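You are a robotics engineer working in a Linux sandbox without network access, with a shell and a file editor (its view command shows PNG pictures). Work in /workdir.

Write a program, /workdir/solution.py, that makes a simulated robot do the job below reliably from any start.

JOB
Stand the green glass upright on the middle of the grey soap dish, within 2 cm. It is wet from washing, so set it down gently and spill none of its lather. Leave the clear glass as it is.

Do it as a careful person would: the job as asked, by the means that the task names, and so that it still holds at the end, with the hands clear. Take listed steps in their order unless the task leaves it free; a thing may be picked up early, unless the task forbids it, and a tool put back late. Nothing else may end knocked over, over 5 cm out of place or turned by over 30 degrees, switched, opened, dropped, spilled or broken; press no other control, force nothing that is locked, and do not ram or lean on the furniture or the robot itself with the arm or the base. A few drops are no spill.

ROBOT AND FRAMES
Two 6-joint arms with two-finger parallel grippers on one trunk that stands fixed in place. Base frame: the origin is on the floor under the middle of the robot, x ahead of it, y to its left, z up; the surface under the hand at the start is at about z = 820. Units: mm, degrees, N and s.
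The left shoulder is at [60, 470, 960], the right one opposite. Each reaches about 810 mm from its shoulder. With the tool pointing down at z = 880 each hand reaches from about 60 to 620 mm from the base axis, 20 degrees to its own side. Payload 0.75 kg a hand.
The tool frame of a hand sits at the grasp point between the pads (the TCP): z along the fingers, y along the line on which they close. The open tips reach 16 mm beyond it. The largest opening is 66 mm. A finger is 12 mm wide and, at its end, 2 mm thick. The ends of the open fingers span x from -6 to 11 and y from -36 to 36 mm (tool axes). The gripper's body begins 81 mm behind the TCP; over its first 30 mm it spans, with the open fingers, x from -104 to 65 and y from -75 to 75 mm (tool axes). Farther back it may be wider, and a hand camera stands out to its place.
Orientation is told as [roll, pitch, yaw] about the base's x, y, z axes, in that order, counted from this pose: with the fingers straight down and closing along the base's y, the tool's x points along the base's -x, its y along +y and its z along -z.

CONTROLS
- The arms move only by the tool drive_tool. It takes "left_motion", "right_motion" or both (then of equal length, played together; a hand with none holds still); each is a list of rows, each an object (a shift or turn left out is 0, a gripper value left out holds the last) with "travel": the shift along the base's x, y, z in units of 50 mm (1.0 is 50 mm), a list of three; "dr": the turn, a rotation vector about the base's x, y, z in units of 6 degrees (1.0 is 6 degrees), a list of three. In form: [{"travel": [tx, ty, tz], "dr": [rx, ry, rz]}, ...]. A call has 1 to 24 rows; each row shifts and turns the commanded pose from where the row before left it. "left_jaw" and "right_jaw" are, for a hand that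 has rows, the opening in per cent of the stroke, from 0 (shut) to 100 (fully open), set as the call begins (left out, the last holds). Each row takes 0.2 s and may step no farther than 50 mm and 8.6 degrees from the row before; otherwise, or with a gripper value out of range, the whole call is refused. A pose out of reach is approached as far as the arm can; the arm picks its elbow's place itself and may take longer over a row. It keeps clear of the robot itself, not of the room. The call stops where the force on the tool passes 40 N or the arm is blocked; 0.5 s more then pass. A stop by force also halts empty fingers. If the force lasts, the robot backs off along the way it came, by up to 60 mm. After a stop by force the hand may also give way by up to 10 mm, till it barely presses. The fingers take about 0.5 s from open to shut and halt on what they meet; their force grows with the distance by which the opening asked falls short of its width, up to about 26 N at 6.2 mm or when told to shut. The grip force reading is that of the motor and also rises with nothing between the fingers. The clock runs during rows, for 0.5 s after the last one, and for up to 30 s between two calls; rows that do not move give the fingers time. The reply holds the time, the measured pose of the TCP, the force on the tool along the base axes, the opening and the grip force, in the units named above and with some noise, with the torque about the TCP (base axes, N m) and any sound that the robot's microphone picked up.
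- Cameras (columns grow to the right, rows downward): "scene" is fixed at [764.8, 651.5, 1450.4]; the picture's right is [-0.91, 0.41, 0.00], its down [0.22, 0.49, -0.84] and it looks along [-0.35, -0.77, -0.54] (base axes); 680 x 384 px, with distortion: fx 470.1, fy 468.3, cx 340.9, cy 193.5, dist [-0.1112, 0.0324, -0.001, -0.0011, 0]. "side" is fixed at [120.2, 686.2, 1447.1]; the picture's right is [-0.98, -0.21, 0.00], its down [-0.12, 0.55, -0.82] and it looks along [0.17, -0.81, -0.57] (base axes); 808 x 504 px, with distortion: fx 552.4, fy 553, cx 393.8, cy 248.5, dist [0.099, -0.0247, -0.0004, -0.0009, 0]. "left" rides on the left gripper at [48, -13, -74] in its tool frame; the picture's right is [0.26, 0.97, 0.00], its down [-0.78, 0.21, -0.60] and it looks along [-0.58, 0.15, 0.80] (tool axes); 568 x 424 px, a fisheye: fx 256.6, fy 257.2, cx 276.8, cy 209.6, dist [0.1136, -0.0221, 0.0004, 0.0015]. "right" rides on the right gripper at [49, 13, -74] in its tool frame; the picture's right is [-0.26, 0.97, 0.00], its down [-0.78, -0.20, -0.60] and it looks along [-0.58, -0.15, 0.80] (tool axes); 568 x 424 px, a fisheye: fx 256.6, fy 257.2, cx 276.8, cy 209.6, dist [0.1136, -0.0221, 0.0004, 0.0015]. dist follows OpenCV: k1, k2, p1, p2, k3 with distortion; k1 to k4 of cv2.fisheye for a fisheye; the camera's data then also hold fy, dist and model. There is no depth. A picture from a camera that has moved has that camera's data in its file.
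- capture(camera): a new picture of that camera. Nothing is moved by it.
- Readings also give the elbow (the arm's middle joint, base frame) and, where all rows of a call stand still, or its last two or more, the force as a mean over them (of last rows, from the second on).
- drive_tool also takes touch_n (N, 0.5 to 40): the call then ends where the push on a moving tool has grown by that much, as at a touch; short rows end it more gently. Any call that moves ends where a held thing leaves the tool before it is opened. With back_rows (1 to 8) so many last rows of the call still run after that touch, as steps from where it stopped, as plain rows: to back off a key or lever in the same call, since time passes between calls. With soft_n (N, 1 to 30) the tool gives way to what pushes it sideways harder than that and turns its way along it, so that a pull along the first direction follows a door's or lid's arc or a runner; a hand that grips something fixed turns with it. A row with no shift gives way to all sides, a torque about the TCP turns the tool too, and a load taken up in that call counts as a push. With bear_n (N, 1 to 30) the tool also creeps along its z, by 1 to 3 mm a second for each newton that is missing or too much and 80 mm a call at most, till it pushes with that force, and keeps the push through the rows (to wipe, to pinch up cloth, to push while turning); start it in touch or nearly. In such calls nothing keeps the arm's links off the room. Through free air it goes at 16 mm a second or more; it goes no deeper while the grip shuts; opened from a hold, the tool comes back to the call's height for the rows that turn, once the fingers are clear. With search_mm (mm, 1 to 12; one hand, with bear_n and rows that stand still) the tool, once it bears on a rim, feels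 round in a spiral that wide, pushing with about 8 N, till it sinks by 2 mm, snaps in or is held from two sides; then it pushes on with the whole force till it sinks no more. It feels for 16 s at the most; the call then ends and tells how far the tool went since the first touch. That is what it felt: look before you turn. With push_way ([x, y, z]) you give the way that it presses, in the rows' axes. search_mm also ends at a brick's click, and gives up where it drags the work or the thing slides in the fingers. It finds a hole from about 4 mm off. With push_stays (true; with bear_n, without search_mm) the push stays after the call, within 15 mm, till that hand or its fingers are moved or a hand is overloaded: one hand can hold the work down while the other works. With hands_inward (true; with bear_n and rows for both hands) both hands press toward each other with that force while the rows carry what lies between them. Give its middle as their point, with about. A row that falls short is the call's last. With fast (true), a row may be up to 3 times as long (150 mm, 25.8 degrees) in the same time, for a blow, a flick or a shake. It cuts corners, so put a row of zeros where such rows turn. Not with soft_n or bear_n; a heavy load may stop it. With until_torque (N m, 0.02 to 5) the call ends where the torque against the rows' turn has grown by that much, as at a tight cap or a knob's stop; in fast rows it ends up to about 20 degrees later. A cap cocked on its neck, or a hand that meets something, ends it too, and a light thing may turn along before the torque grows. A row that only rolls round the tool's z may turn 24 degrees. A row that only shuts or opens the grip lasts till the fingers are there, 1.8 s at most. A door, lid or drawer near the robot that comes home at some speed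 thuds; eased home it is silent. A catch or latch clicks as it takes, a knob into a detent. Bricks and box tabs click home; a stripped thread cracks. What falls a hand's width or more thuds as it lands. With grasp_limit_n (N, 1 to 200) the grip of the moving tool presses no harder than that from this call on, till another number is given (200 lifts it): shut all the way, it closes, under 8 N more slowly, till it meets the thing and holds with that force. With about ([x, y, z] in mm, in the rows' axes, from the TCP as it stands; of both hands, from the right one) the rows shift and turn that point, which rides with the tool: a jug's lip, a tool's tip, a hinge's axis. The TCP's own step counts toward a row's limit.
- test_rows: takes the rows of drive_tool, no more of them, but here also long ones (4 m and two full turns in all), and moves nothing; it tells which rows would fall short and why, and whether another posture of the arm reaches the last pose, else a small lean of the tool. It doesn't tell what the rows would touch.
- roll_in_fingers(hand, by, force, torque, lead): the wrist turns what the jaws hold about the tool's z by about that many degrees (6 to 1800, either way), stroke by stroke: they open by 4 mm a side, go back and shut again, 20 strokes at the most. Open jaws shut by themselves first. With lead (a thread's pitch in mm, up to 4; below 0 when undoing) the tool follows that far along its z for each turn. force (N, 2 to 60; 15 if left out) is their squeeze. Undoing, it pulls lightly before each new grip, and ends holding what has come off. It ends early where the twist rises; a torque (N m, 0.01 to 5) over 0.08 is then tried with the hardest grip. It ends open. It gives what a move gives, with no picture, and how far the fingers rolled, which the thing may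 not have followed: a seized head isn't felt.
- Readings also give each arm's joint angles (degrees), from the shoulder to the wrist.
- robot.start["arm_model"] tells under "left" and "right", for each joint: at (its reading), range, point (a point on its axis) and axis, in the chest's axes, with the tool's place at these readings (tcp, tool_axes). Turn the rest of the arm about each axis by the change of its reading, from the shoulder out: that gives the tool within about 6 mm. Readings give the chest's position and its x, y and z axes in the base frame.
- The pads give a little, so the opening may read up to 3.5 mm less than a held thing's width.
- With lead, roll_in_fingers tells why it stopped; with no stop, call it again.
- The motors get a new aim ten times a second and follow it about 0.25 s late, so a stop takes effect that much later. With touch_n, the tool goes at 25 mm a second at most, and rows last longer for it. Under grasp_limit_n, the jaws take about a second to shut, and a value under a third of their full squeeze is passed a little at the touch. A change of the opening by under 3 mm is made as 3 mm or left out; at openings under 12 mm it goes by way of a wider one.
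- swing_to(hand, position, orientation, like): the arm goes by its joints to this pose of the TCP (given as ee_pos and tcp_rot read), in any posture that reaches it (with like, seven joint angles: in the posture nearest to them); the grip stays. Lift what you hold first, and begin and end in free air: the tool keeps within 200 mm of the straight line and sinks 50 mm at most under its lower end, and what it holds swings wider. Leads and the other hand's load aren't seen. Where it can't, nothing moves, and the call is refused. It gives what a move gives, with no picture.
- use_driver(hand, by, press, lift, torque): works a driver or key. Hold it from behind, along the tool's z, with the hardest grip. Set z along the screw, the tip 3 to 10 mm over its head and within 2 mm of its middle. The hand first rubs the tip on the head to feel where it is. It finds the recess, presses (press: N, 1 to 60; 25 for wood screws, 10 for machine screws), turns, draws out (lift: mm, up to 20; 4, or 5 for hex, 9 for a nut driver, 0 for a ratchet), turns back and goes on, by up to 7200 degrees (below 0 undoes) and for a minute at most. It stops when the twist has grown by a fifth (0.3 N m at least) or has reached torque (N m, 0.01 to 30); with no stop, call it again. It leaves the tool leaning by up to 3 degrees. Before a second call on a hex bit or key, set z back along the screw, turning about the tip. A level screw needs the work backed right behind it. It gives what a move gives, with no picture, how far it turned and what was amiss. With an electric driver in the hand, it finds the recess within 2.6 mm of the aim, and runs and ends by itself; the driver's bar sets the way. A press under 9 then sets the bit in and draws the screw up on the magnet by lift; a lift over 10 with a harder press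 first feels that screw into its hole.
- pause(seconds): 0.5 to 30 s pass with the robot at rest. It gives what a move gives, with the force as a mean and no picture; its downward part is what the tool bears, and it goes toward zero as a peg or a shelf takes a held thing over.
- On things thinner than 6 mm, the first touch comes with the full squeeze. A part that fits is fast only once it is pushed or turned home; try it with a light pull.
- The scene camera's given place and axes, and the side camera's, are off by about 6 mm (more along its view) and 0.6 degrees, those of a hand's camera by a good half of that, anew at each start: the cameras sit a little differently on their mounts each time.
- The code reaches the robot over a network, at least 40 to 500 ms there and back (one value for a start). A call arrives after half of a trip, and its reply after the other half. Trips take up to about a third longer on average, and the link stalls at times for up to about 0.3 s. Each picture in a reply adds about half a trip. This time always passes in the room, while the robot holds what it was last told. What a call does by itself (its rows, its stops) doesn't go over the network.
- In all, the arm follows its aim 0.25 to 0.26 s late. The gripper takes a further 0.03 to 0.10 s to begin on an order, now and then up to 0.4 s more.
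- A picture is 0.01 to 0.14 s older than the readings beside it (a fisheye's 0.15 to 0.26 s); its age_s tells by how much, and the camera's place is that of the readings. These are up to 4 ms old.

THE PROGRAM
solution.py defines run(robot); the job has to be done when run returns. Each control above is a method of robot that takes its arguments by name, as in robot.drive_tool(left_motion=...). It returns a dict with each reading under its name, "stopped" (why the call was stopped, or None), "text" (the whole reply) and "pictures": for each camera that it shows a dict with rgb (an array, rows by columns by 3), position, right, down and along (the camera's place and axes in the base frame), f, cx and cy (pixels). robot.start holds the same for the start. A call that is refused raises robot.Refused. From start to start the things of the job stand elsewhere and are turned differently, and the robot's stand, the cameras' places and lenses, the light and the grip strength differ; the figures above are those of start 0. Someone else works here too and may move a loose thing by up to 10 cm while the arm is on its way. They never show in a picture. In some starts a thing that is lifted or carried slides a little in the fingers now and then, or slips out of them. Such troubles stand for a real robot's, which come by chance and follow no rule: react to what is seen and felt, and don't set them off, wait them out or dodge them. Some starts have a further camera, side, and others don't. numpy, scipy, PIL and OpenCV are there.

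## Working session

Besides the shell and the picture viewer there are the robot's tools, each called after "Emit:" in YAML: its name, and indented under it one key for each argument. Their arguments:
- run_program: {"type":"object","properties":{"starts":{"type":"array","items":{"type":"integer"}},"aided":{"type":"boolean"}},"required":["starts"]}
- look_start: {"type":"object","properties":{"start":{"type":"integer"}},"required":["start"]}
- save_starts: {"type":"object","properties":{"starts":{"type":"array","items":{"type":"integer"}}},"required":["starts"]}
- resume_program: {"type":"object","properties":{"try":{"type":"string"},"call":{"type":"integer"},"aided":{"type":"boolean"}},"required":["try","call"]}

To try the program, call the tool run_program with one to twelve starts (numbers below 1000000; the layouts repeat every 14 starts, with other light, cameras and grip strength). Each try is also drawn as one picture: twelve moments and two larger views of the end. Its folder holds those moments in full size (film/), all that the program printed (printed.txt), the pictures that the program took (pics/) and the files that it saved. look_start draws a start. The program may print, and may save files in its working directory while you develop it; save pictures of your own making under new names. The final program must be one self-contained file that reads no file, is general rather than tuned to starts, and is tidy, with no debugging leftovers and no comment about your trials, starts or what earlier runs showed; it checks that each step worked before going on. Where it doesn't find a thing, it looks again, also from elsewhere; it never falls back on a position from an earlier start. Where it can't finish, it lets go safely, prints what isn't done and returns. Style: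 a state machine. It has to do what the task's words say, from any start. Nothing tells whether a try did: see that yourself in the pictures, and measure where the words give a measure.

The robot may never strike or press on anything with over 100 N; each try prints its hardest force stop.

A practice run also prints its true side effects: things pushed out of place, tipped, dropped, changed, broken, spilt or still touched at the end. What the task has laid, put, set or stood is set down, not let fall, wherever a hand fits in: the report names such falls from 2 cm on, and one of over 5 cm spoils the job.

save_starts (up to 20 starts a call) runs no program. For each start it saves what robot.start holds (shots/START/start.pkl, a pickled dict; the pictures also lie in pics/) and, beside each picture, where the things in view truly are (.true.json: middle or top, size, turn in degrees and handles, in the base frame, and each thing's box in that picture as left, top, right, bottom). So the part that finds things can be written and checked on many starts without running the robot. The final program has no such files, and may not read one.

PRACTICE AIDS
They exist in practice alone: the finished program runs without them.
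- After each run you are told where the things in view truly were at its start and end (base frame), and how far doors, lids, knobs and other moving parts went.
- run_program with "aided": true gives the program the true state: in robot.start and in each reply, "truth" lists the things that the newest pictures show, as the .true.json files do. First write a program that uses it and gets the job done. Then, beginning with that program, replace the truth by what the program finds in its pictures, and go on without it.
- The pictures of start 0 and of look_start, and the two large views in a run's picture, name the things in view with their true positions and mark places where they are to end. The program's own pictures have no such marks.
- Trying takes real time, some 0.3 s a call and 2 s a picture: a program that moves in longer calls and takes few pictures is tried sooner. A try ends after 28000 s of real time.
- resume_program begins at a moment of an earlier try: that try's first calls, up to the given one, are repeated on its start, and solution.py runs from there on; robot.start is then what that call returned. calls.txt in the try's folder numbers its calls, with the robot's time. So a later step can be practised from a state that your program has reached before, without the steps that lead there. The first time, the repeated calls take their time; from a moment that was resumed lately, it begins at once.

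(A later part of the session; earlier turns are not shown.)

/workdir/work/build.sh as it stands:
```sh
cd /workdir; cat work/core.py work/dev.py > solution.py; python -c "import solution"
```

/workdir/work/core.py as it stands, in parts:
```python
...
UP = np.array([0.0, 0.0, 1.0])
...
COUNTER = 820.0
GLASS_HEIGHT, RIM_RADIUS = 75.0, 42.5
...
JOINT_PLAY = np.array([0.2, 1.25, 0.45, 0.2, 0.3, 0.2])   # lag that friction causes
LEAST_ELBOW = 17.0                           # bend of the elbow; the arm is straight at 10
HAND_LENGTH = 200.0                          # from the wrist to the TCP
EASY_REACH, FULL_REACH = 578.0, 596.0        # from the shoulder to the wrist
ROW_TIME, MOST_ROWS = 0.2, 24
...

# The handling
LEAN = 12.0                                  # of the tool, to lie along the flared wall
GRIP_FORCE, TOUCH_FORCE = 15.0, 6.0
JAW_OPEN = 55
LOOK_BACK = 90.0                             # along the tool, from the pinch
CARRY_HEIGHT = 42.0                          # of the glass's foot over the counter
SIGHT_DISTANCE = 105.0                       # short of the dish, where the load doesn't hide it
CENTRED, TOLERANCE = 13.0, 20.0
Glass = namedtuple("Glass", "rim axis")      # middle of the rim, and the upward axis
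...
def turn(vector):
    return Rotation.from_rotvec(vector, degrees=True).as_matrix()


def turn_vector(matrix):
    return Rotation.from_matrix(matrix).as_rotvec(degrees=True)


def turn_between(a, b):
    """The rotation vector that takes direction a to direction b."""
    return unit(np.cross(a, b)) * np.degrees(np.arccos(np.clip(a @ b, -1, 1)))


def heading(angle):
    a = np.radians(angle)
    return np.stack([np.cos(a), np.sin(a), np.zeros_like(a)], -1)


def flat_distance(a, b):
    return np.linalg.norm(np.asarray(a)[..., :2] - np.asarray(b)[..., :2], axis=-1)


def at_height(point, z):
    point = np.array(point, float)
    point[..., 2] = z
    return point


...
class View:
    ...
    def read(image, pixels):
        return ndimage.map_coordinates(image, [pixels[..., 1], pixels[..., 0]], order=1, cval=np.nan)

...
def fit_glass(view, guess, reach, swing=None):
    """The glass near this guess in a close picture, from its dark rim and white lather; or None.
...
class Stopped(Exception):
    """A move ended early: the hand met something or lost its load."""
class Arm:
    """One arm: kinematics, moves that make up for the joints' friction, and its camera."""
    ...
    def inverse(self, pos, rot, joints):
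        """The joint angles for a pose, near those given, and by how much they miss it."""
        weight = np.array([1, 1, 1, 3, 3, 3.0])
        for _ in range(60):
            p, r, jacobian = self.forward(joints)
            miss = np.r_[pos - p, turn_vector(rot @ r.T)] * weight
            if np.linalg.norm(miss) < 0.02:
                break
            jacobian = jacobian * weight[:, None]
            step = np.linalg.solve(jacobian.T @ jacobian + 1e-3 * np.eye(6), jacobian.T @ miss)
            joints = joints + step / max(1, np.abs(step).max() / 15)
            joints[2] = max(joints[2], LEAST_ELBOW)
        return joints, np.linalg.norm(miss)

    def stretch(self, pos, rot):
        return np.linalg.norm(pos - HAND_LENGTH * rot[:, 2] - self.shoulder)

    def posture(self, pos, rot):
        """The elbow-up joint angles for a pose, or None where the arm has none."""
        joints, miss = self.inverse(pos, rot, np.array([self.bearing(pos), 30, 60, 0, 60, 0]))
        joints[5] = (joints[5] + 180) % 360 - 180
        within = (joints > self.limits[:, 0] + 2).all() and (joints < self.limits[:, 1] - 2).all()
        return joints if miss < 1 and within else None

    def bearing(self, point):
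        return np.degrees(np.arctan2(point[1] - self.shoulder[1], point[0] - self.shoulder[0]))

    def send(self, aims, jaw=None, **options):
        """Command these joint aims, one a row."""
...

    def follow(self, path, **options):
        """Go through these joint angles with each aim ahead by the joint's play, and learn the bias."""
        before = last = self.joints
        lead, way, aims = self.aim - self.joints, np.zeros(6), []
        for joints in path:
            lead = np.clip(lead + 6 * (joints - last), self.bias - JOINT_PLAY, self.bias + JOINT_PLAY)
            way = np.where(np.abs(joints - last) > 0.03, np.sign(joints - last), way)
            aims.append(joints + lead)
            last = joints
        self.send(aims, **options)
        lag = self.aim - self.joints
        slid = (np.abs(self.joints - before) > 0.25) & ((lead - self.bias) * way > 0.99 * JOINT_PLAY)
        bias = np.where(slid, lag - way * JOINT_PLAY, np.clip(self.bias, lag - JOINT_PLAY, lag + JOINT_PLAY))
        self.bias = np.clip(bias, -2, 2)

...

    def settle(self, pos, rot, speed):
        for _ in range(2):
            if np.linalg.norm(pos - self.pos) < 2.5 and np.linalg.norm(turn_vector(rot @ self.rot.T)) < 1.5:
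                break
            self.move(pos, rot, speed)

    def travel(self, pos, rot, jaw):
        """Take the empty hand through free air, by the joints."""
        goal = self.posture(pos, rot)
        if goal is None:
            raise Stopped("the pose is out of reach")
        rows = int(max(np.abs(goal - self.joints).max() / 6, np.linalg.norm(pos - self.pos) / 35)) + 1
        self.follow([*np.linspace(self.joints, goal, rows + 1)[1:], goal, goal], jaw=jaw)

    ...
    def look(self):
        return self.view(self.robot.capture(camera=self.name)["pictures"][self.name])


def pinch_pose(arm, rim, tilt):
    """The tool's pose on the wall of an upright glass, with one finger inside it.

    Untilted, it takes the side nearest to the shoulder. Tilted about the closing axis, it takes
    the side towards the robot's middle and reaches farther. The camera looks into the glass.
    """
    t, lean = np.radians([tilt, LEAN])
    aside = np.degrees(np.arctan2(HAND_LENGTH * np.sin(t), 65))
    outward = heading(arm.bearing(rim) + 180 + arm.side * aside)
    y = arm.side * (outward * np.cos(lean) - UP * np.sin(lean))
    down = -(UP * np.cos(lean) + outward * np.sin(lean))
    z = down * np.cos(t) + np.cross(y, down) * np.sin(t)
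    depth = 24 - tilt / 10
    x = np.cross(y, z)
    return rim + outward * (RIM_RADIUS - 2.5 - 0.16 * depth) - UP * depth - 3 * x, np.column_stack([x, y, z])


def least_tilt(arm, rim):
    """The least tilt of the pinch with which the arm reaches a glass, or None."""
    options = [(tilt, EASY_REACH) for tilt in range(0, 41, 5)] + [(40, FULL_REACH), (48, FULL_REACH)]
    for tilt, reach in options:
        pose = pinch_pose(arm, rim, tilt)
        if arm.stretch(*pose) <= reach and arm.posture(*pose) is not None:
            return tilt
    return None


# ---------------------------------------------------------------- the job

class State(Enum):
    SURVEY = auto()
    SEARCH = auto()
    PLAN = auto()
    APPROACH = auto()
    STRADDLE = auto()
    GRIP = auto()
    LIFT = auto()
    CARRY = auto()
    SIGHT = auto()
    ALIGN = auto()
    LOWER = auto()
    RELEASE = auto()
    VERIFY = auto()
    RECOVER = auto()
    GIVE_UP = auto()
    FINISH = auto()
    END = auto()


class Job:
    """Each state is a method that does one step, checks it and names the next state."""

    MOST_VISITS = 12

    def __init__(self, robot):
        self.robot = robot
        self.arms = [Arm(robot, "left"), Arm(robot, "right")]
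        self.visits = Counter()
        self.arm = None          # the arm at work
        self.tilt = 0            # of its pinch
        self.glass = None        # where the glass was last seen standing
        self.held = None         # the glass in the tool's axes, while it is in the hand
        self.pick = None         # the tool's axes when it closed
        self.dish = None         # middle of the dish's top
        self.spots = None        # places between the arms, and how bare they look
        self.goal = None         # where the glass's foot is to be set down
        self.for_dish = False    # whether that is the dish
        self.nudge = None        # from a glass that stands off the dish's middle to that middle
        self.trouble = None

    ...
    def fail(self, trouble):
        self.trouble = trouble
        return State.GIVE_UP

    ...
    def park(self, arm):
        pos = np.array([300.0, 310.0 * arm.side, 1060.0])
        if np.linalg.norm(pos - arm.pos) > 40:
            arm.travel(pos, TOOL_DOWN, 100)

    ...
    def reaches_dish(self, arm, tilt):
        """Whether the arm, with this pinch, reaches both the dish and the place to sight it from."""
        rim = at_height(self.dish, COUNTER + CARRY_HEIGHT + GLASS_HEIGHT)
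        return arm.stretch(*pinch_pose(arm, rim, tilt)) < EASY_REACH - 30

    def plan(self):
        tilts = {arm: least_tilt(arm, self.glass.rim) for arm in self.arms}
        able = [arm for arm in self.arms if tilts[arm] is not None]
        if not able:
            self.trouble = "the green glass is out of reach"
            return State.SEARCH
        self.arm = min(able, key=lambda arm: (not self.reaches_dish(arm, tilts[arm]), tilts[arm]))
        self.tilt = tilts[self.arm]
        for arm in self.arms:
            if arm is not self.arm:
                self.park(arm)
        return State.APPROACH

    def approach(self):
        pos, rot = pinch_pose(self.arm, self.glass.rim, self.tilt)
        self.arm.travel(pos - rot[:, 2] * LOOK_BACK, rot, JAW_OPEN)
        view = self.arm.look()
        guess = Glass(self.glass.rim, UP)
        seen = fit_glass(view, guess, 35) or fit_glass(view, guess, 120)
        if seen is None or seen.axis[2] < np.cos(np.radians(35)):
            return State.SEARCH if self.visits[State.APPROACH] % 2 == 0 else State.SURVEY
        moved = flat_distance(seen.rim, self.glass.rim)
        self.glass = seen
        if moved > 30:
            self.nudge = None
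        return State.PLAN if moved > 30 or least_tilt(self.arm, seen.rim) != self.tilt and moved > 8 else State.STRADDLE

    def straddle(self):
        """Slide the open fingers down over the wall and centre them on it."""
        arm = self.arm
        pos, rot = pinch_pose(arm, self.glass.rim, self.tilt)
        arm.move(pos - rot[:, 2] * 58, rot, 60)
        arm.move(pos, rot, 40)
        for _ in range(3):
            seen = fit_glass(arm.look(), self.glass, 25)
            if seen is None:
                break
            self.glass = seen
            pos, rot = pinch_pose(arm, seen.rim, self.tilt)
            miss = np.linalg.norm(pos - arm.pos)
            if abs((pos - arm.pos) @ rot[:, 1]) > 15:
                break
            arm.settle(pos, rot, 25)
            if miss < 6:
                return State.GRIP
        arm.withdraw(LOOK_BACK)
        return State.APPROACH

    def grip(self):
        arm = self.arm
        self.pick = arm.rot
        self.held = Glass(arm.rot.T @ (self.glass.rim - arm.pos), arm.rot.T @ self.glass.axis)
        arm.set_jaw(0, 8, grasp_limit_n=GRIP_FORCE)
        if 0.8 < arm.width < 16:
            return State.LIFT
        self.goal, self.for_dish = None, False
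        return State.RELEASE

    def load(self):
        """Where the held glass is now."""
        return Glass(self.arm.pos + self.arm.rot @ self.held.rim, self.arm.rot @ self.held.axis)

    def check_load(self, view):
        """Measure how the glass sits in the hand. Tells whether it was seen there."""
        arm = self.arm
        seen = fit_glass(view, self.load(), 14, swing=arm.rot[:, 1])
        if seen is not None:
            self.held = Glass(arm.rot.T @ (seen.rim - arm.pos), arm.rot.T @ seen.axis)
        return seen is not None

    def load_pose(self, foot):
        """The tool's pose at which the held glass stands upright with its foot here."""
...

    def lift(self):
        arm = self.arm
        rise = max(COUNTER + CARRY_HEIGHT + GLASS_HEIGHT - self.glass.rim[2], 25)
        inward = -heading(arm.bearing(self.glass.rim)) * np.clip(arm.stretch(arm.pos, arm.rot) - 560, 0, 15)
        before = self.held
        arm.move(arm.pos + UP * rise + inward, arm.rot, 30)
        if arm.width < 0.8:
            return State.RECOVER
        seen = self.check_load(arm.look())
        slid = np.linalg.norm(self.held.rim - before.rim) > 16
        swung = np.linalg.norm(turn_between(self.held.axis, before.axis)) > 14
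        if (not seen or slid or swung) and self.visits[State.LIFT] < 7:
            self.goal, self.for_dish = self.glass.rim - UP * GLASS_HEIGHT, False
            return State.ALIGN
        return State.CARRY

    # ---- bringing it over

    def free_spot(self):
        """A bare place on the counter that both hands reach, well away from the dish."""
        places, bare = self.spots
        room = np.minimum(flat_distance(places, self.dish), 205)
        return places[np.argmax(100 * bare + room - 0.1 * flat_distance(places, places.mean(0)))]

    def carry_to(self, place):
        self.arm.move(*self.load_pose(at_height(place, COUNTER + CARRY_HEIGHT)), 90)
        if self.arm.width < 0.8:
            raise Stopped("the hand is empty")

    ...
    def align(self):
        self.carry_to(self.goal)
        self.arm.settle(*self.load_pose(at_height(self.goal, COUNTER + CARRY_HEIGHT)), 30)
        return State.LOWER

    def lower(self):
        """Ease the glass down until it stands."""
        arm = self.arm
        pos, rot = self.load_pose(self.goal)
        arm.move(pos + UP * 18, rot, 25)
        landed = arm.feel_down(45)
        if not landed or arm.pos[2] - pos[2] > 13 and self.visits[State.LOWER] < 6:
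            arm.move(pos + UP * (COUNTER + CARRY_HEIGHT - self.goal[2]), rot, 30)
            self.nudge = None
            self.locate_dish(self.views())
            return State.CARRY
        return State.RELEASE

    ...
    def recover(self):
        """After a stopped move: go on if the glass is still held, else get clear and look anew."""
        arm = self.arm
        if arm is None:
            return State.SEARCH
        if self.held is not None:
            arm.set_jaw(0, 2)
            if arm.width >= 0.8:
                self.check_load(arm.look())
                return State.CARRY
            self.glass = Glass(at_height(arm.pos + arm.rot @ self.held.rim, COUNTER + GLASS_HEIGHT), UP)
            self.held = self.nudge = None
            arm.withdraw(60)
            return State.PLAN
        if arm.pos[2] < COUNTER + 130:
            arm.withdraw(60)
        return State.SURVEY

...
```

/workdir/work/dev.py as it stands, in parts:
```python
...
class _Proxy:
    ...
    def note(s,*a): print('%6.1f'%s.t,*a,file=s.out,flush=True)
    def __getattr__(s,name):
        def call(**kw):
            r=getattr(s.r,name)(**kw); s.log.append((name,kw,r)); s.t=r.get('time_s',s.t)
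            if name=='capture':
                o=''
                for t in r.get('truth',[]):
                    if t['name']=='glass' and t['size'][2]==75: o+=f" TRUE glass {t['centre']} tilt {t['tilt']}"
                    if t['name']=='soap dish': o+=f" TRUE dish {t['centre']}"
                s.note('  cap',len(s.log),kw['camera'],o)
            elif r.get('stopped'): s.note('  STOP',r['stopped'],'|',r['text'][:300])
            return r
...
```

Emit:
run_program:
  starts: [1,13]
  aided: true

```text
start 1: the program ran to its end; ended at 42 s after 24 calls; force stops 7, the hardest at 40 N; side effects: none; picture: runs/017_start1/film.png
truly, at the start (base frame, mm): glass middle [686.0, -400.0, 857.0], turned 21.0 degrees; soap dish middle [320.0, 156.0, 832.0], turned 82.0 degrees; microfibre cloth middle [534.0, -427.0, 827.0], its own corners [[467.0, -348.0, 821.0], [465.0, -361.0, 823.0], [461.0, -359.0, 827.0], [472.0, -351.0, 831.0]], 27% lying open; white lid middle [585.0, 445.0, 1030.0], turned -60.0 degrees; water bottle middle [585.0, 445.0, 926.0], turned -60.0 degrees
truly, at the end (base frame, mm): glass middle [686.0, -400.0, 857.0], turned 21.0 degrees; soap dish middle [320.0, 156.0, 832.0], turned 82.0 degrees; glass middle [685.0, -512.0, 862.0], turned -90.0 degrees; foam soap pump middle [840.0, -503.0, 980.0], slid to -0.0 (shut 0.0, open 15.0); foam soap bottle middle [837.0, -507.0, 884.0], turned -134.0 degrees; lemon mouthwash bottle middle [949.0, -347.0, 914.0], turned -118.0 degrees; mouthwash cap middle [949.0, -347.0, 1009.0], turned -118.0 degrees; aloe shower gel bottle middle [944.0, -415.0, 918.0], turned -178.0 degrees; microfibre cloth middle [534.0, -427.0, 827.0], its own corners [[467.0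, -348.0, 821.0], [465.0, -361.0, 823.0], [461.0, -359.0, 827.0], [472.0, -351.0, 831.0]], 27% lying open; shower gel cap middle [944.0, -415.0, 1014.0], turned -178.0 degrees; tap lever middle [859.0, -94.0, 970.0], turned to -0.0 degrees (shut 0.0, open 25.0); temperature lever middle [872.0, -93.0, 953.0], turned to -3.0 degrees (shut -45.0, open 45.0); socket lid middle [816.0, -633.0, 995.0], turned to -0.0 degrees (shut 0.0, open 100.0); drain stopper middle [628.0, -98.0, 669.0], turned to 90.0 degrees (shut 0.0, open 90.0); notice card middle [477.0, -620.0, 820.0], turned -90.0 degrees; white lid middle [585.0, 445.0, 1030.0], turned -60.0 degrees
truly, parts that move: tap lever turns from 0 (shut) to 25 (open) degrees: -0 at the start, -0 to -0 on the way, -0 at the end; temperature lever turns from -45 (shut) to 45 (open) degrees: -3 at the start, -3 to -3 on the way, -3 at the end; drain stopper turns from 0 (shut) to 90 (open) degrees: 90 at the start, 90 to 90 on the way, 90 at the end; foam soap pump slides from 0 (shut) to 15 (open) mm: -0 at the start, -0 to -0 on the way, -0 at the end; socket lid turns from 0 (shut) to 100 (open) degrees: -0 at the start, -0 to -0 on the way, -0 at the end
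570 R 571.3 el 50.1 F [-30.5  -3.1  -2.3] miss [ 0.7 -1.3 -2. ] lag [-0.2  0.4] 
580 R 578.9 el 45.5 F [-32.2  -5.3  -2.4] miss [-0.  -2.9  0. ] lag [ 0.2 -0.3] 
586 R 586.9 el 39.9 F [-34.   -4.5  -3. ] miss [ 0.9 -0.4 -1.4] lag [-0.3  0.4] 
591 R 591.6 el 36.1 F [-35.9  -5.5  -2.5] miss [ 0.7 -1.7 -0.5] lag [-0.5  0.9] 
595 R 595.1 el 32.9 F [-35.9  -4.8  -2.3] miss [ 0.1 -2.   0.2] lag [-0.5  0.9] 
598 R 598.7 el 28.8 F [-28.   -4.9  -1. ] miss [ 0.9 -1.8 -0.8] lag [-0.9  1.7] 
601 R 600.8 el 26.0 F [-33.6  -4.1  -2.6] miss [-0.6 -1.  -2.1] lag [-0.7  1.2] 
603 R 603.8 el 20.7 F [-24.3  -2.9  -1.3] miss [ 0.5 -1.6  0.2] lag [-1.4  2.8] 
601 R 601.7 el 24.7 F [38.1  6.  -1.3] miss [ 0.  -0.7 -7.6] lag [-4.3  3.5] 
598 R 600.1 el 27.0 F [-32.2  -4.   -1.7] miss [ 1.9 -0.6 -2.9] lag [0. 0.] stopped in row 3 (right hand): the force on the tool passed its limit at 40 N (the reading
595 R 597.1 el 30.7 F [-34.6  -5.3  -2.4] miss [ 2.5  1.5 -6.4] lag [0. 0.] stopped in row 3 (right hand): the force on the tool passed its limit at 40 N (the reading
591 R 594.5 el 33.4 F [-36.6  -5.9  -2. ] miss [ 5.7  4.4 -1.7] lag [0. 0.] stopped in row 3 (right hand): the force on the tool passed its limit at 40 N (the reading
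586 R 591.6 el 36.1 F [-22.2  -3.6  -0.4] miss [8.  5.1 1.7] lag [0. 0.] stopped in row 3 (right hand): the force on the tool passed its limit at 40 N (the reading
580 R 587.5 el 39.5 F [-32.6  -4.2  -1.6] miss [11.7  6.7  0.6] lag [0. 0.] stopped in row 4 (right hand): the force on the tool passed its limit at 40 N (the reading
570 R 568.5 el 51.6 F [33.7  5.1 -1.9] miss [-0.3  2.2  0.9] lag [-3.   1.6] 
540 R 537.1 el 66.3 F [28.6  4.  -2. ] miss [-2.3 -0.8  2.4] lag [-2.2  0.4] 
595 R 595.8 el 32.1 F [-36.4  -5.9  -3.1] miss [ 1.4 -1.9 -0.4] lag [-0.1  0.4] 
540 R 591.6 el 36.1 F [-34.6  -4.8  -2. ] miss [53.   7.  -2.6] lag [0. 0.] stopped in row 3 (right hand): the force on the tool passed its limit at 40 N (the reading
600 R 600.2 el 26.9 F [-34.9  -4.9  -2.7] miss [-0.2 -0.4 -2. ] lag [-0.3  0.7] 
540 R 595.9 el 32.0 F [-32.9  -6.2  -2.8] miss [55.5  8.7 -3.3] lag [0. 0.] stopped in row 3 (right hand): the force on the tool passed its limit at 40 N (the reading
603 R 603.9 el 20.3 F [-26.7  -3.8  -1.9] miss [ 0.9  2.  -0.2] lag [-1.4  2.7] 
540 R 535.4 el 67.0 F [27.4  3.6 -2.7] miss [-2.1 -2.3 -1.8] lag [-2.6  0.6]

start 13: the program ran to its end; ended at 52 s after 24 calls; force stops 0; side effects: none; picture: runs/017_start13/film.png
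truly, at the start (base frame, mm): glass middle [761.0, -395.0, 857.0], turned -89.0 degrees; soap dish middle [367.0, 212.0, 832.0], turned 107.0 degrees; white lid middle [585.0, 445.0, 1030.0], turned -60.0 degrees; microfibre cloth middle [534.0, -427.0, 827.0], its own corners [[467.0, -348.0, 821.0], [465.0, -361.0, 823.0], [461.0, -359.0, 827.0], [472.0, -351.0, 831.0]], 27% lying open; water bottle middle [585.0, 445.0, 926.0], turned -60.0 degrees
truly, at the end (base frame, mm): glass middle [761.0, -395.0, 857.0], turned -89.0 degrees; soap dish middle [367.0, 212.0, 832.0], turned 107.0 degrees; lemon mouthwash bottle middle [949.0, -368.0, 914.0], turned -118.0 degrees; glass middle [684.0, -533.0, 862.0], turned -90.0 degrees; foam soap pump middle [839.0, -524.0, 980.0], slid to -0.0 (shut 0.0, open 15.0); mouthwash cap middle [949.0, -368.0, 1009.0], turned -118.0 degrees; foam soap bottle middle [837.0, -528.0, 884.0], turned -134.0 degrees; aloe shower gel bottle middle [944.0, -436.0, 918.0], turned -178.0 degrees; microfibre cloth middle [534.0, -427.0, 827.0], its own corners [[467.0, -348.0, 821.0], [465.0, -361.0, 823.0], [461.0, -359.0, 827.0], [472.0, -351.0, 831.0]], 27% lying open; shower gel cap middle [944.0, -436.0, 1014.0], turned -178.0 degrees; tap lever middle [859.0, -94.0, 970.0], turned to -0.0 degrees (shut 0.0, open 25.0); temperature lever middle [872.0, -94.0, 953.0], turned to -3.0 degrees (shut -45.0, open 45.0); socket lid middle [816.0, -634.0, 995.0], turned to -0.0 degrees (shut 0.0, open 100.0); drain stopper middle [628.0, -98.0, 669.0], turned to 90.0 degrees (shut 0.0, open 90.0); notice card middle [477.0, -620.0, 820.0], turned -90.0 degrees; white lid middle [585.0, 445.0, 1030.0], turned -60.0 degrees
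truly, parts that move: tap lever turns from 0 (shut) to 25 (open) degrees: -0 at the start, -0 to -0 on the way, -0 at the end; drain stopper turns from 0 (shut) to 90 (open) degrees: 90 at the start, 90 to 90 on the way, 90 at the end; temperature lever turns from -45 (shut) to 45 (open) degrees: -3 at the start, -3 to -3 on the way, -3 at the end; foam soap pump slides from 0 (shut) to 15 (open) mm: -0 at the start, -0 to -0 on the way, -0 at the end; socket lid turns from 0 (shut) to 100 (open) degrees: -0 at the start, -0 to -0 on the way, -0 at the end
570 R 570.9 el 50.3 F [-26.6  -3.5  -1.5] miss [ 1.2 -2.3 -3.2] lag [ 0.1 -0.1] 
580 R 579.1 el 45.3 F [-29.   -3.8  -1.6] miss [-0.2 -3.7 -0.5] lag [ 0.4 -0.7] 
586 R 585.4 el 41.0 F [-29.5  -3.8  -2.2] miss [-0.  -1.5 -2.2] lag [ 0.4 -1.1] 
591 R 591.0 el 36.5 F [-29.5  -5.1  -1.6] miss [ 0.  -0.6  0.6] lag [ 0.5 -1.1] 
595 R 595.1 el 32.7 F [-32.4  -4.8  -2.2] miss [ 0.1 -0.9  0.1] lag [ 0.5 -1. ] 
598 R 598.8 el 28.6 F [-32.8  -4.3  -2.3] miss [-0.1  0.2 -0.3] lag [ 0.1 -0. ] 
601 R 601.6 el 24.6 F [-29.9  -4.9  -1.4] miss [ 0.3 -0.2 -1. ] lag [-0.4  0.9] 
603 R 602.4 el 23.2 F [-29.4  -3.8  -0.8] miss [-0.8 -1.3 -0.8] lag [ 0.1 -0.2] 
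601 R 600.2 el 26.7 F [34.6  4.9 -1.2] miss [ 0.4 -1.7 -5.8] lag [-2.3 -0.5] 
598 R 599.3 el 28.0 F [37.8  5.  -0.3] miss [1.2 0.1 0. ] lag [-3.1  1. ] 
595 R 594.5 el 33.3 F [39.5  6.   0.1] miss [ 0.5 -2.6 -0.2] lag [-2.8  0.6] 
591 R 591.8 el 35.8 F [36.9  5.1 -1.7] miss [ 1.2 -1.7  0. ] lag [-3.2  1.3] 
586 R 584.7 el 41.5 F [37.1  6.3 -0.1] miss [-1.1 -1.3 -0.5] lag [-2.7  0.3] 
580 R 580.0 el 44.7 F [34.6  6.2 -1.4] miss [ 0.  -2.8 -0.6] lag [-2.6  0.3] 
570 R 570.5 el 50.5 F [33.3  5.  -1.3] miss [0.2 0.5 0. ] lag [-2.7  0.6] 
540 R 538.9 el 65.5 F [27.4  4.1 -2.4] miss [ 0.1 -4.4  2.1] lag [-2.3  0.2] 
595 R 594.8 el 33.0 F [-33.1  -5.8  -2.1] miss [-1.1 -0.3  0. ] lag [ 0.4 -0.9] 
540 R 540.3 el 65.0 F [26.5  4.4 -1.7] miss [ 1.4 -3.6 -2. ] lag [-2.3  0.1] 
600 R 599.9 el 27.1 F [-32.4  -5.8  -1.9] miss [-1.5 -0.1  0.8] lag [ 0.5 -1. ] 
540 R 541.3 el 64.6 F [26.4  3.3 -2.8] miss [ 2.9 -4.3 -1.8] lag [-2.4  0.5] 
603 R 601.4 el 25.0 F [-30.1  -5.2  -2.8] miss [-2.   1.1 -0.8] lag [ 1.5 -3.3] 
540 R 544.6 el 63.1 F [26.6  5.  -2.1] miss [ 3.  -0.7 -6. ] lag [-2.4  0.4]
```

```bash
cd /workdir/work; grep -m2 -o "stopped in row.*" ../runs/017_start1/calls.txt | cut -c1-400; head -5 ../runs/017_start1/calls.txt | cut -c1-300; grep -rh -m1 -o "force on the tool passed.*" ../runs/0*/printed.txt | cut -c1-400 | head -5; cp core.py core_v1.py
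```

```text
1 4.0 s drive_tool
2 8.0 s drive_tool
3 11.4 s drive_tool
4 13.0 s drive_tool
5 14.3 s drive_tool
force on the tool passed its limit at 40 N (the reading
```

```bash
cd /workdir/work; python - <<'EOF'
s=open('core.py').read()
def rep(a,b):
    global s
    assert s.count(a)==1,a
    s=s.replace(a,b)
def between(a,b,new):
    global s
    i=s.index(a); j=s.index(b,i); s=s[:i]+new+s[j:]
rep('''            joints[2] = max(joints[2], LEAST_ELBOW)
''','')
rep('LEAST_ELBOW = 17.0                           # bend of the elbow; the arm is straight at 10\n','')
rep('return joints if miss < 1 and within else None','return joints if miss < 1 and within and self.stretch(pos, rot) < FULL_REACH and joints[2] > 15 else None')
rep('EASY_REACH, FULL_REACH = 578.0, 596.0 ','EASY_REACH, FULL_REACH = 575.0, 602.0 ')
between('    def follow(self','    def settle(self','''    def lead_through(self, path, **options):
        """Go through these joint angles with each aim ahead by the joint's play, and learn the bias."""
        before = last = self.joints
        lead, way, aims = self.aim - self.joints, np.zeros(6), []
        for joints in path:
            lead = np.clip(lead + 6 * (joints - last), self.bias - JOINT_PLAY, self.bias + JOINT_PLAY)
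            way = np.where(np.abs(joints - last) > 0.03, np.sign(joints - last), way)
            aims.append(joints + lead)
            last = joints
        self.send(aims, **options)
        lag = self.aim - self.joints
        slid = (np.abs(self.joints - before) > 0.25) & ((lead - self.bias) * way > 0.99 * JOINT_PLAY)
        bias = np.where(slid, lag - way * JOINT_PLAY, np.clip(self.bias, lag - JOINT_PLAY, lag + JOINT_PLAY))
        self.bias = np.clip(bias, -MOST_BIAS, MOST_BIAS)

    def follow(self, path, **options):
        """Go through these joint angles.

        With the arm nearly straight, the joints' friction alone can read as the limit force,
        so there a stop by force is passed over as long as the arm gets on.
        """
        for _ in range(10):
            before = self.joints
            try:
                return self.lead_through(path, **options)
            except Stopped as stop:
                stuck = np.abs(self.joints - before).max() < 0.3
                if stuck or self.stretch(self.pos, self.rot) < 555 or "force" not in str(stop):
                    raise
            nearest = np.abs(np.array(path) - self.joints).sum(1).argmin()
            path = path[min(nearest + 1, len(path) - 1):]
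        raise Stopped("the arm is stopped by force again and again")

    def move(self, pos, rot, speed):
        """Go along a straight line at this mean speed, easing in and out, as far as the arm reaches."""
        shift, twist = pos - self.pos, turn_vector(rot @ self.rot.T)
        rows = min(int(max(np.linalg.norm(shift), 4 * np.linalg.norm(twist)) / speed / ROW_TIME) + 1, MOST_ROWS - 1)
        path, joints = [], self.joints
        for t in np.arange(1, rows + 1) / rows:
            t -= 0.6 * np.sin(2 * np.pi * t) / (2 * np.pi)
            p, r = self.pos + shift * t, turn(twist * t) @ self.rot
            p -= heading(self.bearing(p)) * max(self.stretch(p, r) - FULL_REACH, 0)
            joints = self.inverse(p, r, joints)[0]
            path.append(joints)
        self.follow(path + [joints])

''')
rep('HAND_LENGTH = 200.0 ','MOST_BIAS = 3.0                              # steady lag of a joint, from its load\nHAND_LENGTH = 200.0 ')
between('def pinch_pose','# ---------------------------------------------------------------- the job','''def pinch_pose(arm, rim, tilt):
    """The tool's pose on the wall of an upright glass, with one finger inside it.

    Untilted, it takes the side nearest to the shoulder. Tilted about the closing axis, it takes
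    the side towards the robot's middle and reaches farther, but can't go as deep: the part of the
    finger below the rim lies across the curved wall as a chord, which is kept short and centred.
    """
    t, lean, edge = np.radians([tilt, LEAN + max(tilt - CARRY_TILT, 0) / 4, 90 - FINGER_TAPER - tilt])
    aside = np.degrees(np.arctan2(np.sin(t), np.cos(t) * np.sin(lean) + RIM_RADIUS / HAND_LENGTH))
    outward = heading(arm.bearing(rim) + 180 + arm.side * aside)
    y = arm.side * (outward * np.cos(lean) - UP * np.sin(lean))
    down = -(UP * np.cos(lean) + outward * np.sin(lean))
    forward = np.cross(y, down)
    z = down * np.cos(t) + forward * np.sin(t)
    rot = np.column_stack([np.cross(y, z), y, z])
    front = TIP_WIDTH * np.cos(t)
    depth = min(40, (LONGEST_CHORD - front) * np.tan(edge))
    rear = depth / np.tan(edge)
    radius = RIM_RADIUS - 1.5 - (front + rear) ** 2 / (16 * RIM_RADIUS)
    corner = rim + outward * radius + down * depth + forward * ((rear - front) / 2 - 3)
    return corner - rot @ TIP_CORNER, rot


def least_tilt(arm, rim):
    """The least tilt of the pinch with which the arm reaches a glass; the greatest if none does."""
    for tilt in range(0, MOST_TILT, 5):
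        reach = np.interp(tilt, [CARRY_TILT, MOST_TILT], [EASY_REACH, FULL_REACH])
        pose = pinch_pose(arm, rim, tilt)
        if arm.stretch(*pose) <= reach and arm.posture(*pose) is not None:
            return tilt
    return MOST_TILT


''')
rep('''
# The handling
''','''TIP_CORNER, TIP_WIDTH = np.array([-6.0, 0.0, 16.0]), 17.0
FINGER_TAPER = 15.0                          # of the finger's edge behind that corner

# The handling
''')
rep('''GRIP_FORCE, TOUCH''','''CARRY_TILT, MOST_TILT = 25, 55               # of a pinch to carry with, and of one to draw the glass nearer
LONGEST_CHORD = 48.0
NEAR = 660.0                                 # from the shoulder; a far glass is drawn in to this
GRIP_FORCE, TOUCH''')
rep('''LOOK_BACK = 90.0                             # along the tool, from the pinch
CARRY_HEIGHT = 42.0                          # of the glass's foot over the counter
''','''LOOK_BACK, HOVER_BACK = 90.0, 56.0           # along the tool, from the pinch
CARRY_HEIGHT, DRAW_HEIGHT = 42.0, 15.0       # of the glass's foot over the counter
''')
rep('    STRADDLE = auto()','    HOVER = auto()\n    STRADDLE = auto()')
rep('MOST_VISITS = 12','MOST_VISITS = 20')
rep('''        self.for_dish = False    # whether''','''        self.level = None        # how high its foot is on the way there
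        self.for_dish = False    # whether''')
between('    def plan(self)','    def straddle(self)','''    def plan(self):
        """Choose the arm and its pinch, and take the other arm out of the way."""
        tilts = {arm: least_tilt(arm, self.glass.rim) for arm in self.arms}
        self.arm = min(self.arms, key=lambda arm: (max(tilts[arm], CARRY_TILT), not self.reaches_dish(arm, tilts[arm]),
                                                   flat_distance(self.glass.rim, arm.shoulder)))
        self.tilt = tilts[self.arm]
        for arm in self.arms:
            if arm is not self.arm:
                self.park(arm)
        return State.APPROACH

    def approach(self):
        """Look into the glass from near by."""
        arm = self.arm
        pos, rot = pinch_pose(arm, self.glass.rim, self.tilt)
        arm.travel(pos - rot[:, 2] * LOOK_BACK, rot, JAW_OPEN)
        view = arm.look()
        guess = Glass(self.glass.rim, UP)
        seen = fit_glass(view, guess, 35) or fit_glass(view, guess, 120)
        if seen is None or seen.axis[2] < np.cos(np.radians(35)):
            return State.SEARCH if self.visits[State.APPROACH] % 2 == 0 else State.SURVEY
        moved = flat_distance(seen.rim, self.glass.rim)
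        self.glass = seen
        if moved > 30:
            self.nudge = None
        if moved > 30 or moved > 4 and least_tilt(arm, seen.rim) != self.tilt:
            return State.PLAN
        if arm.stretch(*pinch_pose(arm, seen.rim, self.tilt)) > FULL_REACH + 15:
            return self.fail("it is out of reach")
        return State.HOVER

    def hover(self):
        """Bring the fingertips to just over the rim, and see that the glass is still there."""
        arm = self.arm
        pos, rot = pinch_pose(arm, self.glass.rim, self.tilt)
        arm.move(pos - rot[:, 2] * HOVER_BACK, rot, 50)
        seen = fit_glass(arm.look(), self.glass, 25)
        if seen is None or flat_distance(seen.rim, self.glass.rim) > 12:
            return State.APPROACH
        self.glass = seen
        return State.STRADDLE

''')
rep('''        arm.move(pos - rot[:, 2] * 58, rot, 60)
''','')
between('    def lift(self)','    # ---- bringing it over','''    def lift(self):
        """Lift the glass and see how it hangs. A shallow or slipping hold only serves to set it down near by."""
        arm = self.arm
        foot = self.glass.rim - UP * GLASS_HEIGHT
        shallow = self.tilt > CARRY_TILT
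        self.level = foot[2] + DRAW_HEIGHT if shallow else max(COUNTER + CARRY_HEIGHT, foot[2] + 25)
        before = self.held
        arm.move(arm.pos + UP * (self.level - foot[2]), arm.rot, 30)
        if arm.width < EMPTY:
            return State.RECOVER
        seen = self.check_load(arm.look())
        slid = np.linalg.norm(self.held.rim - before.rim) > 16
        swung = np.linalg.norm(turn_between(self.held.axis, before.axis)) > 14
        if shallow or (not seen or slid or swung) and self.visits[State.LIFT] < 7:
            self.goal = foot - heading(arm.bearing(foot)) * max(flat_distance(foot, arm.shoulder) - NEAR, 0)
            self.for_dish = False
            return State.ALIGN
        return State.CARRY

''')
rep('''        self.arm.move(*self.load_pose(at_height(place, COUNTER + CARRY_HEIGHT)), 90)
        if self.arm.width < 0.8:''','''        self.arm.move(*self.load_pose(at_height(place, self.level)), 90 if self.tilt <= CARRY_TILT else 35)
        if self.arm.width < EMPTY:''')
rep('self.load_pose(at_height(self.goal, COUNTER + CARRY_HEIGHT)), 30)','self.load_pose(at_height(self.goal, self.level)), 30)')
rep('''        arm.move(pos + UP * 18, rot, 25)
        landed''','''        arm.move(pos + UP * min(18, self.level - self.goal[2] - 7), rot, 25)
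        landed''')
rep('arm.move(pos + UP * (COUNTER + CARRY_HEIGHT - self.goal[2]), rot, 30)','arm.move(pos + UP * (self.level - self.goal[2]), rot, 30)')
rep('if 0.8 < arm.width < 16','if EMPTY < arm.width < 16')
rep('if arm.width >= 0.8','if arm.width >= EMPTY')
rep('JAW_OPEN = 55\n','JAW_OPEN, EMPTY = 55, 0.8                    # per cent; mm\n')
open('core.py','w').write(s)
d=open('dev.py').read()
d=d.replace("s.note('  STOP',r['stopped'],'|',r['text'][:300])","s.note('  STOP',len(s.log),r['stopped'])")
open('dev.py','w').write(d)
EOF
sh build.sh; python - <<'EOF'
import sys; sys.path.insert(0,'/workdir/work')
from core import *; from mont import load
class F: start=load(6)
a=Arm(F,'right'); np.set_printoptions(precision=1,suppress=True)
for D in (600,630,650,660,677,690,704,730,750,764,775,790,820):
    rim=a.shoulder+heading(np.array(6.))*D; rim[2]=895; t=least_tilt(a,rim); p,R=pinch_pose(a,rim,t)
    print(D,t,'R %.0f'%a.stretch(p,R),p,a.posture(p,R),'look',a.posture(p-90*R[:,2],R) is not None,'held',R.T@(rim-p),'low %.0f'%min((p+R@np.array([x,y,z]))[2] for x in(-104,) for y in(0,) for z in (-81,)))
EOF
```

```text
600 0 R 534 [ 622.  -411.1  871.5] [ 6.  39.4 67.4  0.1 61.1 89.9] look True held [  0.1  39.  -15.7] low 951
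630 0 R 564 [ 651.9 -407.9  871.5] [ 6.  46.6 54.2  0.  67.2 89.9] look True held [  0.1  39.  -15.7] low 951
650 15 R 570 [ 676.8 -385.4  872.5] [  5.7  48.9  50.9   7.5  62.4 117.7] look True held [  1.9  37.9 -15. ] low 923
660 20 R 571 [ 690.5 -379.7  872.6] [  5.7  49.7  50.4   9.4  58.4 124. ] look True held [  2.1  37.3 -15.2] low 912
677 30 R 563 [ 711.6 -373.   879. ] [  5.5  48.3  54.7  13.4  46.5 129.9] look True held [ 0.9 36.6 -8.5] low 897
690 30 R 575 [ 724.5 -371.6  879. ] [  5.6  52.   47.6  12.8  49.8 130.9] look True held [ 0.9 36.6 -8.5] low 897
704 35 R 575 [ 739.1 -368.8  883.3] [  5.5  52.4  47.9  14.7  44.2 131.5] look True held [-0.8 36.4 -3.8] low 890
730 40 R 587 [ 765.4 -364.9  886.9] [  5.5  57.4  39.8  15.8  42.5 132.8] look True held [-2.9 36.2 -0.1] low 882
750 50 R 583 [ 786.5 -360.2  892.7] [  5.6  57.7  42.9  22.8  29.8 127.9] look True held [-8.3 35.7  4.7] low 867
764 50 R 597 [ 800.4 -358.8  892.7] [  5.6  63.7  31.1  19.5  35.2 131.8] look True held [-8.3 35.7  4.7] low 867
775 55 R 597 [ 812.  -356.3  895.2] [  5.7  65.3  30.1  23.   30.1 129. ] look True held [-11.3  35.5   6. ] low 859
790 55 R 612 [ 826.9 -354.7  895.2] None look True held [-11.3  35.5   6. ] low 859
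820 55 R 642 [ 856.7 -351.6  895.2] None look True held [-11.3  35.5   6. ] low 859
```

```bash
cd /workdir/work; sed -i 's/^NEAR = 660.0/NEAR = 650.0/' core.py; sh build.sh; cat > tr.sh <<'EOF'
cat /workdir/runs/$1*/trace.txt | sed 's/TRUE dish.*//; s/stopped in //; s/(right hand)//; s/the commanded pose is now the measured one//; s/  */ /g' | cut -c1-${2:-150}
EOF
```

```text
(no output)
```

Emit:
run_program:
  starts: [6,13,9,7]
  aided: true

```text
start 6: the program ran to its end; ended at 150 s after 100 calls; force stops 3, the hardest at 40 N; side effects: none; picture: runs/018_start6/film.png
truly, at the start (base frame, mm): glass middle [786.0, -393.0, 857.0], turned -138.0 degrees; soap dish middle [422.0, 159.0, 832.0], turned -126.0 degrees; microfibre cloth middle [534.0, -427.0, 827.0], its own corners [[467.0, -348.0, 821.0], [465.0, -361.0, 823.0], [461.0, -359.0, 827.0], [472.0, -351.0, 831.0]], 27% lying open; white lid middle [585.0, 445.0, 1030.0], turned -60.0 degrees; water bottle middle [585.0, 445.0, 926.0], turned -60.0 degrees
truly, at the end (base frame, mm): glass middle [425.0, 159.0, 867.0], turned -74.0 degrees; soap dish middle [423.0, 159.0, 832.0], turned -126.0 degrees; white lid middle [585.0, 445.0, 1030.0], turned -60.0 degrees; water bottle middle [585.0, 445.0, 926.0], turned -60.0 degrees; microfibre cloth middle [534.0, -427.0, 827.0], its own corners [[467.0, -348.0, 821.0], [465.0, -361.0, 823.0], [461.0, -359.0, 827.0], [472.0, -351.0, 831.0]], 27% lying open; dish soap pump middle [673.0, 499.0, 991.0], slid to -0.0 (shut 0.0, open 15.0); notice card middle [477.0, -620.0, 820.0], turned -90.0 degrees
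truly, parts that move: dish soap pump slides from 0 (shut) to 15 (open) mm: -0 at the start, -0 to -0 on the way, -0 at the end; tap lever turns from 0 (shut) to 25 (open) degrees: -0 at the start, -0 to -0 on the way, -0 at the end; drain stopper turns from 0 (shut) to 90 (open) degrees: 90 at the start, 90 to 90 on the way, 90 at the end; temperature lever turns from -45 (shut) to 45 (open) degrees: -3 at the start, -3 to -3 on the way, -3 at the end; foam soap pump slides from 0 (shut) to 15 (open) mm: -0 at the start, -0 to -0 on the way, -0 at the end; socket lid turns from 0 (shut) to 100 (open) degrees: -0 at the start, -0 to -0 on the way, -0 at the end
The green glass stands on the soap dish, 1 mm from its middle.

start 13: the program ran to its end; ended at 124 s after 70 calls; force stops 0; side effects: none; picture: runs/018_start13/film.png
truly, at the start (base frame, mm): glass middle [761.0, -395.0, 857.0], turned -89.0 degrees; soap dish middle [367.0, 212.0, 832.0], turned 107.0 degrees; white lid middle [585.0, 445.0, 1030.0], turned -60.0 degrees; microfibre cloth middle [534.0, -427.0, 827.0], its own corners [[467.0, -348.0, 821.0], [465.0, -361.0, 823.0], [461.0, -359.0, 827.0], [472.0, -351.0, 831.0]], 27% lying open; water bottle middle [585.0, 445.0, 926.0], turned -60.0 degrees
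truly, at the end (base frame, mm): glass middle [367.0, 203.0, 867.0], turned -23.0 degrees; soap dish middle [367.0, 212.0, 832.0], turned 108.0 degrees; white lid middle [585.0, 445.0, 1030.0], turned -60.0 degrees; water bottle middle [585.0, 445.0, 926.0], turned -60.0 degrees; microfibre cloth middle [534.0, -427.0, 827.0], its own corners [[467.0, -348.0, 821.0], [465.0, -361.0, 823.0], [461.0, -359.0, 827.0], [472.0, -351.0, 831.0]], 27% lying open; dish soap pump middle [673.0, 499.0, 991.0], slid to -0.0 (shut 0.0, open 15.0); top right drawer middle [431.0, 420.0, 664.0], slid to 0.0 (shut 0.0, open 380.0); notice card middle [477.0, -620.0, 820.0], turned -90.0 degrees
truly, parts that move: dish soap pump slides from 0 (shut) to 15 (open) mm: -0 at the start, -0 to -0 on the way, -0 at the end; top right drawer slides from 0 (shut) to 380 (open) mm: 0 at the start, 0 to 0 on the way, 0 at the end; tap lever turns from 0 (shut) to 25 (open) degrees: -0 at the start, -0 to -0 on the way, -0 at the end; temperature lever turns from -45 (shut) to 45 (open) degrees: -3 at the start, -3 to -3 on the way, -3 at the end; drain stopper turns from 0 (shut) to 90 (open) degrees: 90 at the start, 90 to 90 on the way, 90 at the end; foam soap pump slides from 0 (shut) to 15 (open) mm: -0 at the start, -0 to -0 on the way, -0 at the end; socket lid turns from 0 (shut) to 100 (open) degrees: -0 at the start, -0 to -0 on the way, -0 at the end
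The green glass stands on the soap dish, 9 mm from its middle.

start 9: the program ran to its end; ended at 127 s after 76 calls; force stops 0; side effects: none; picture: runs/018_start9/film.png
truly, at the start (base frame, mm): glass middle [761.0, -399.0, 857.0], turned 164.0 degrees; soap dish middle [424.0, 213.0, 832.0], turned 16.0 degrees; microfibre cloth middle [584.0, -427.0, 827.0], its own corners [[517.0, -348.0, 821.0], [515.0, -361.0, 823.0], [511.0, -359.0, 827.0], [522.0, -351.0, 831.0]], 27% lying open
truly, at the end (base frame, mm): glass middle [436.0, 218.0, 867.0], turned -123.0 degrees; soap dish middle [424.0, 213.0, 832.0], turned 16.0 degrees; white lid middle [635.0, 445.0, 1030.0], turned -60.0 degrees; water bottle middle [635.0, 445.0, 926.0], turned -60.0 degrees; microfibre cloth middle [584.0, -427.0, 827.0], its own corners [[517.0, -348.0, 821.0], [515.0, -361.0, 823.0], [511.0, -359.0, 827.0], [522.0, -351.0, 831.0]], 27% lying open; top right drawer middle [481.0, 420.0, 664.0], slid to 0.0 (shut 0.0, open 380.0)
truly, parts that move: drain stopper turns from 0 (shut) to 90 (open) degrees: 90 at the start, 90 to 90 on the way, 90 at the end; tap lever turns from 0 (shut) to 25 (open) degrees: -0 at the start, -0 to -0 on the way, -0 at the end; temperature lever turns from -45 (shut) to 45 (open) degrees: -3 at the start, -3 to -3 on the way, -3 at the end; foam soap pump slides from 0 (shut) to 15 (open) mm: -0 at the start, -0 to -0 on the way, -0 at the end; socket lid turns from 0 (shut) to 100 (open) degrees: -0 at the start, -0 to -0 on the way, -0 at the end; top right drawer slides from 0 (shut) to 380 (open) mm: 0 at the start, 0 to 0 on the way, 0 at the end; dish soap pump slides from 0 (shut) to 15 (open) mm: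 -0 at the start, -0 to -0 on the way, -0 at the end
The green glass stands on the soap dish, 13 mm from its middle.

start 7: the program ran to its end; ended at 112 s after 77 calls; force stops 0; side effects: none; picture: runs/018_start7/film.png
truly, at the start (base frame, mm): glass middle [734.0, -397.0, 857.0], turned -80.0 degrees; soap dish middle [423.0, 261.0, 832.0], turned -18.0 degrees; microfibre cloth middle [584.0, -427.0, 827.0], its own corners [[517.0, -348.0, 821.0], [515.0, -361.0, 823.0], [511.0, -359.0, 827.0], [522.0, -351.0, 831.0]], 27% lying open
truly, at the end (base frame, mm): glass middle [426.0, 266.0, 867.0], turned 0.0 degrees; soap dish middle [423.0, 261.0, 832.0], turned -18.0 degrees; white lid middle [635.0, 445.0, 1030.0], turned -60.0 degrees; water bottle middle [635.0, 445.0, 926.0], turned -60.0 degrees; microfibre cloth middle [584.0, -427.0, 827.0], its own corners [[517.0, -348.0, 821.0], [515.0, -361.0, 823.0], [511.0, -359.0, 827.0], [522.0, -351.0, 831.0]], 27% lying open
truly, parts that move: drain stopper turns from 0 (shut) to 90 (open) degrees: 90 at the start, 90 to 90 on the way, 90 at the end; tap lever turns from 0 (shut) to 25 (open) degrees: -0 at the start, -0 to -0 on the way, -0 at the end; temperature lever turns from -45 (shut) to 45 (open) degrees: -3 at the start, -3 to -3 on the way, -3 at the end; foam soap pump slides from 0 (shut) to 15 (open) mm: -0 at the start, -0 to -0 on the way, -0 at the end; socket lid turns from 0 (shut) to 100 (open) degrees: -0 at the start, -0 to -0 on the way, -0 at the end; top right drawer slides from 0 (shut) to 380 (open) mm: 0 at the start, 0 to 0 on the way, 0 at the end; dish soap pump slides from 0 (shut) to 15 (open) mm: -0 at the start, -0 to -0 on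 the way, -0 at the end; brown hair clip wing turns from 0 (shut) to 50 (open) degrees: -0 at the start, -0 to -0 on the way, -0 at the end
The green glass stands on the soap dish, 5 mm from its middle.
```

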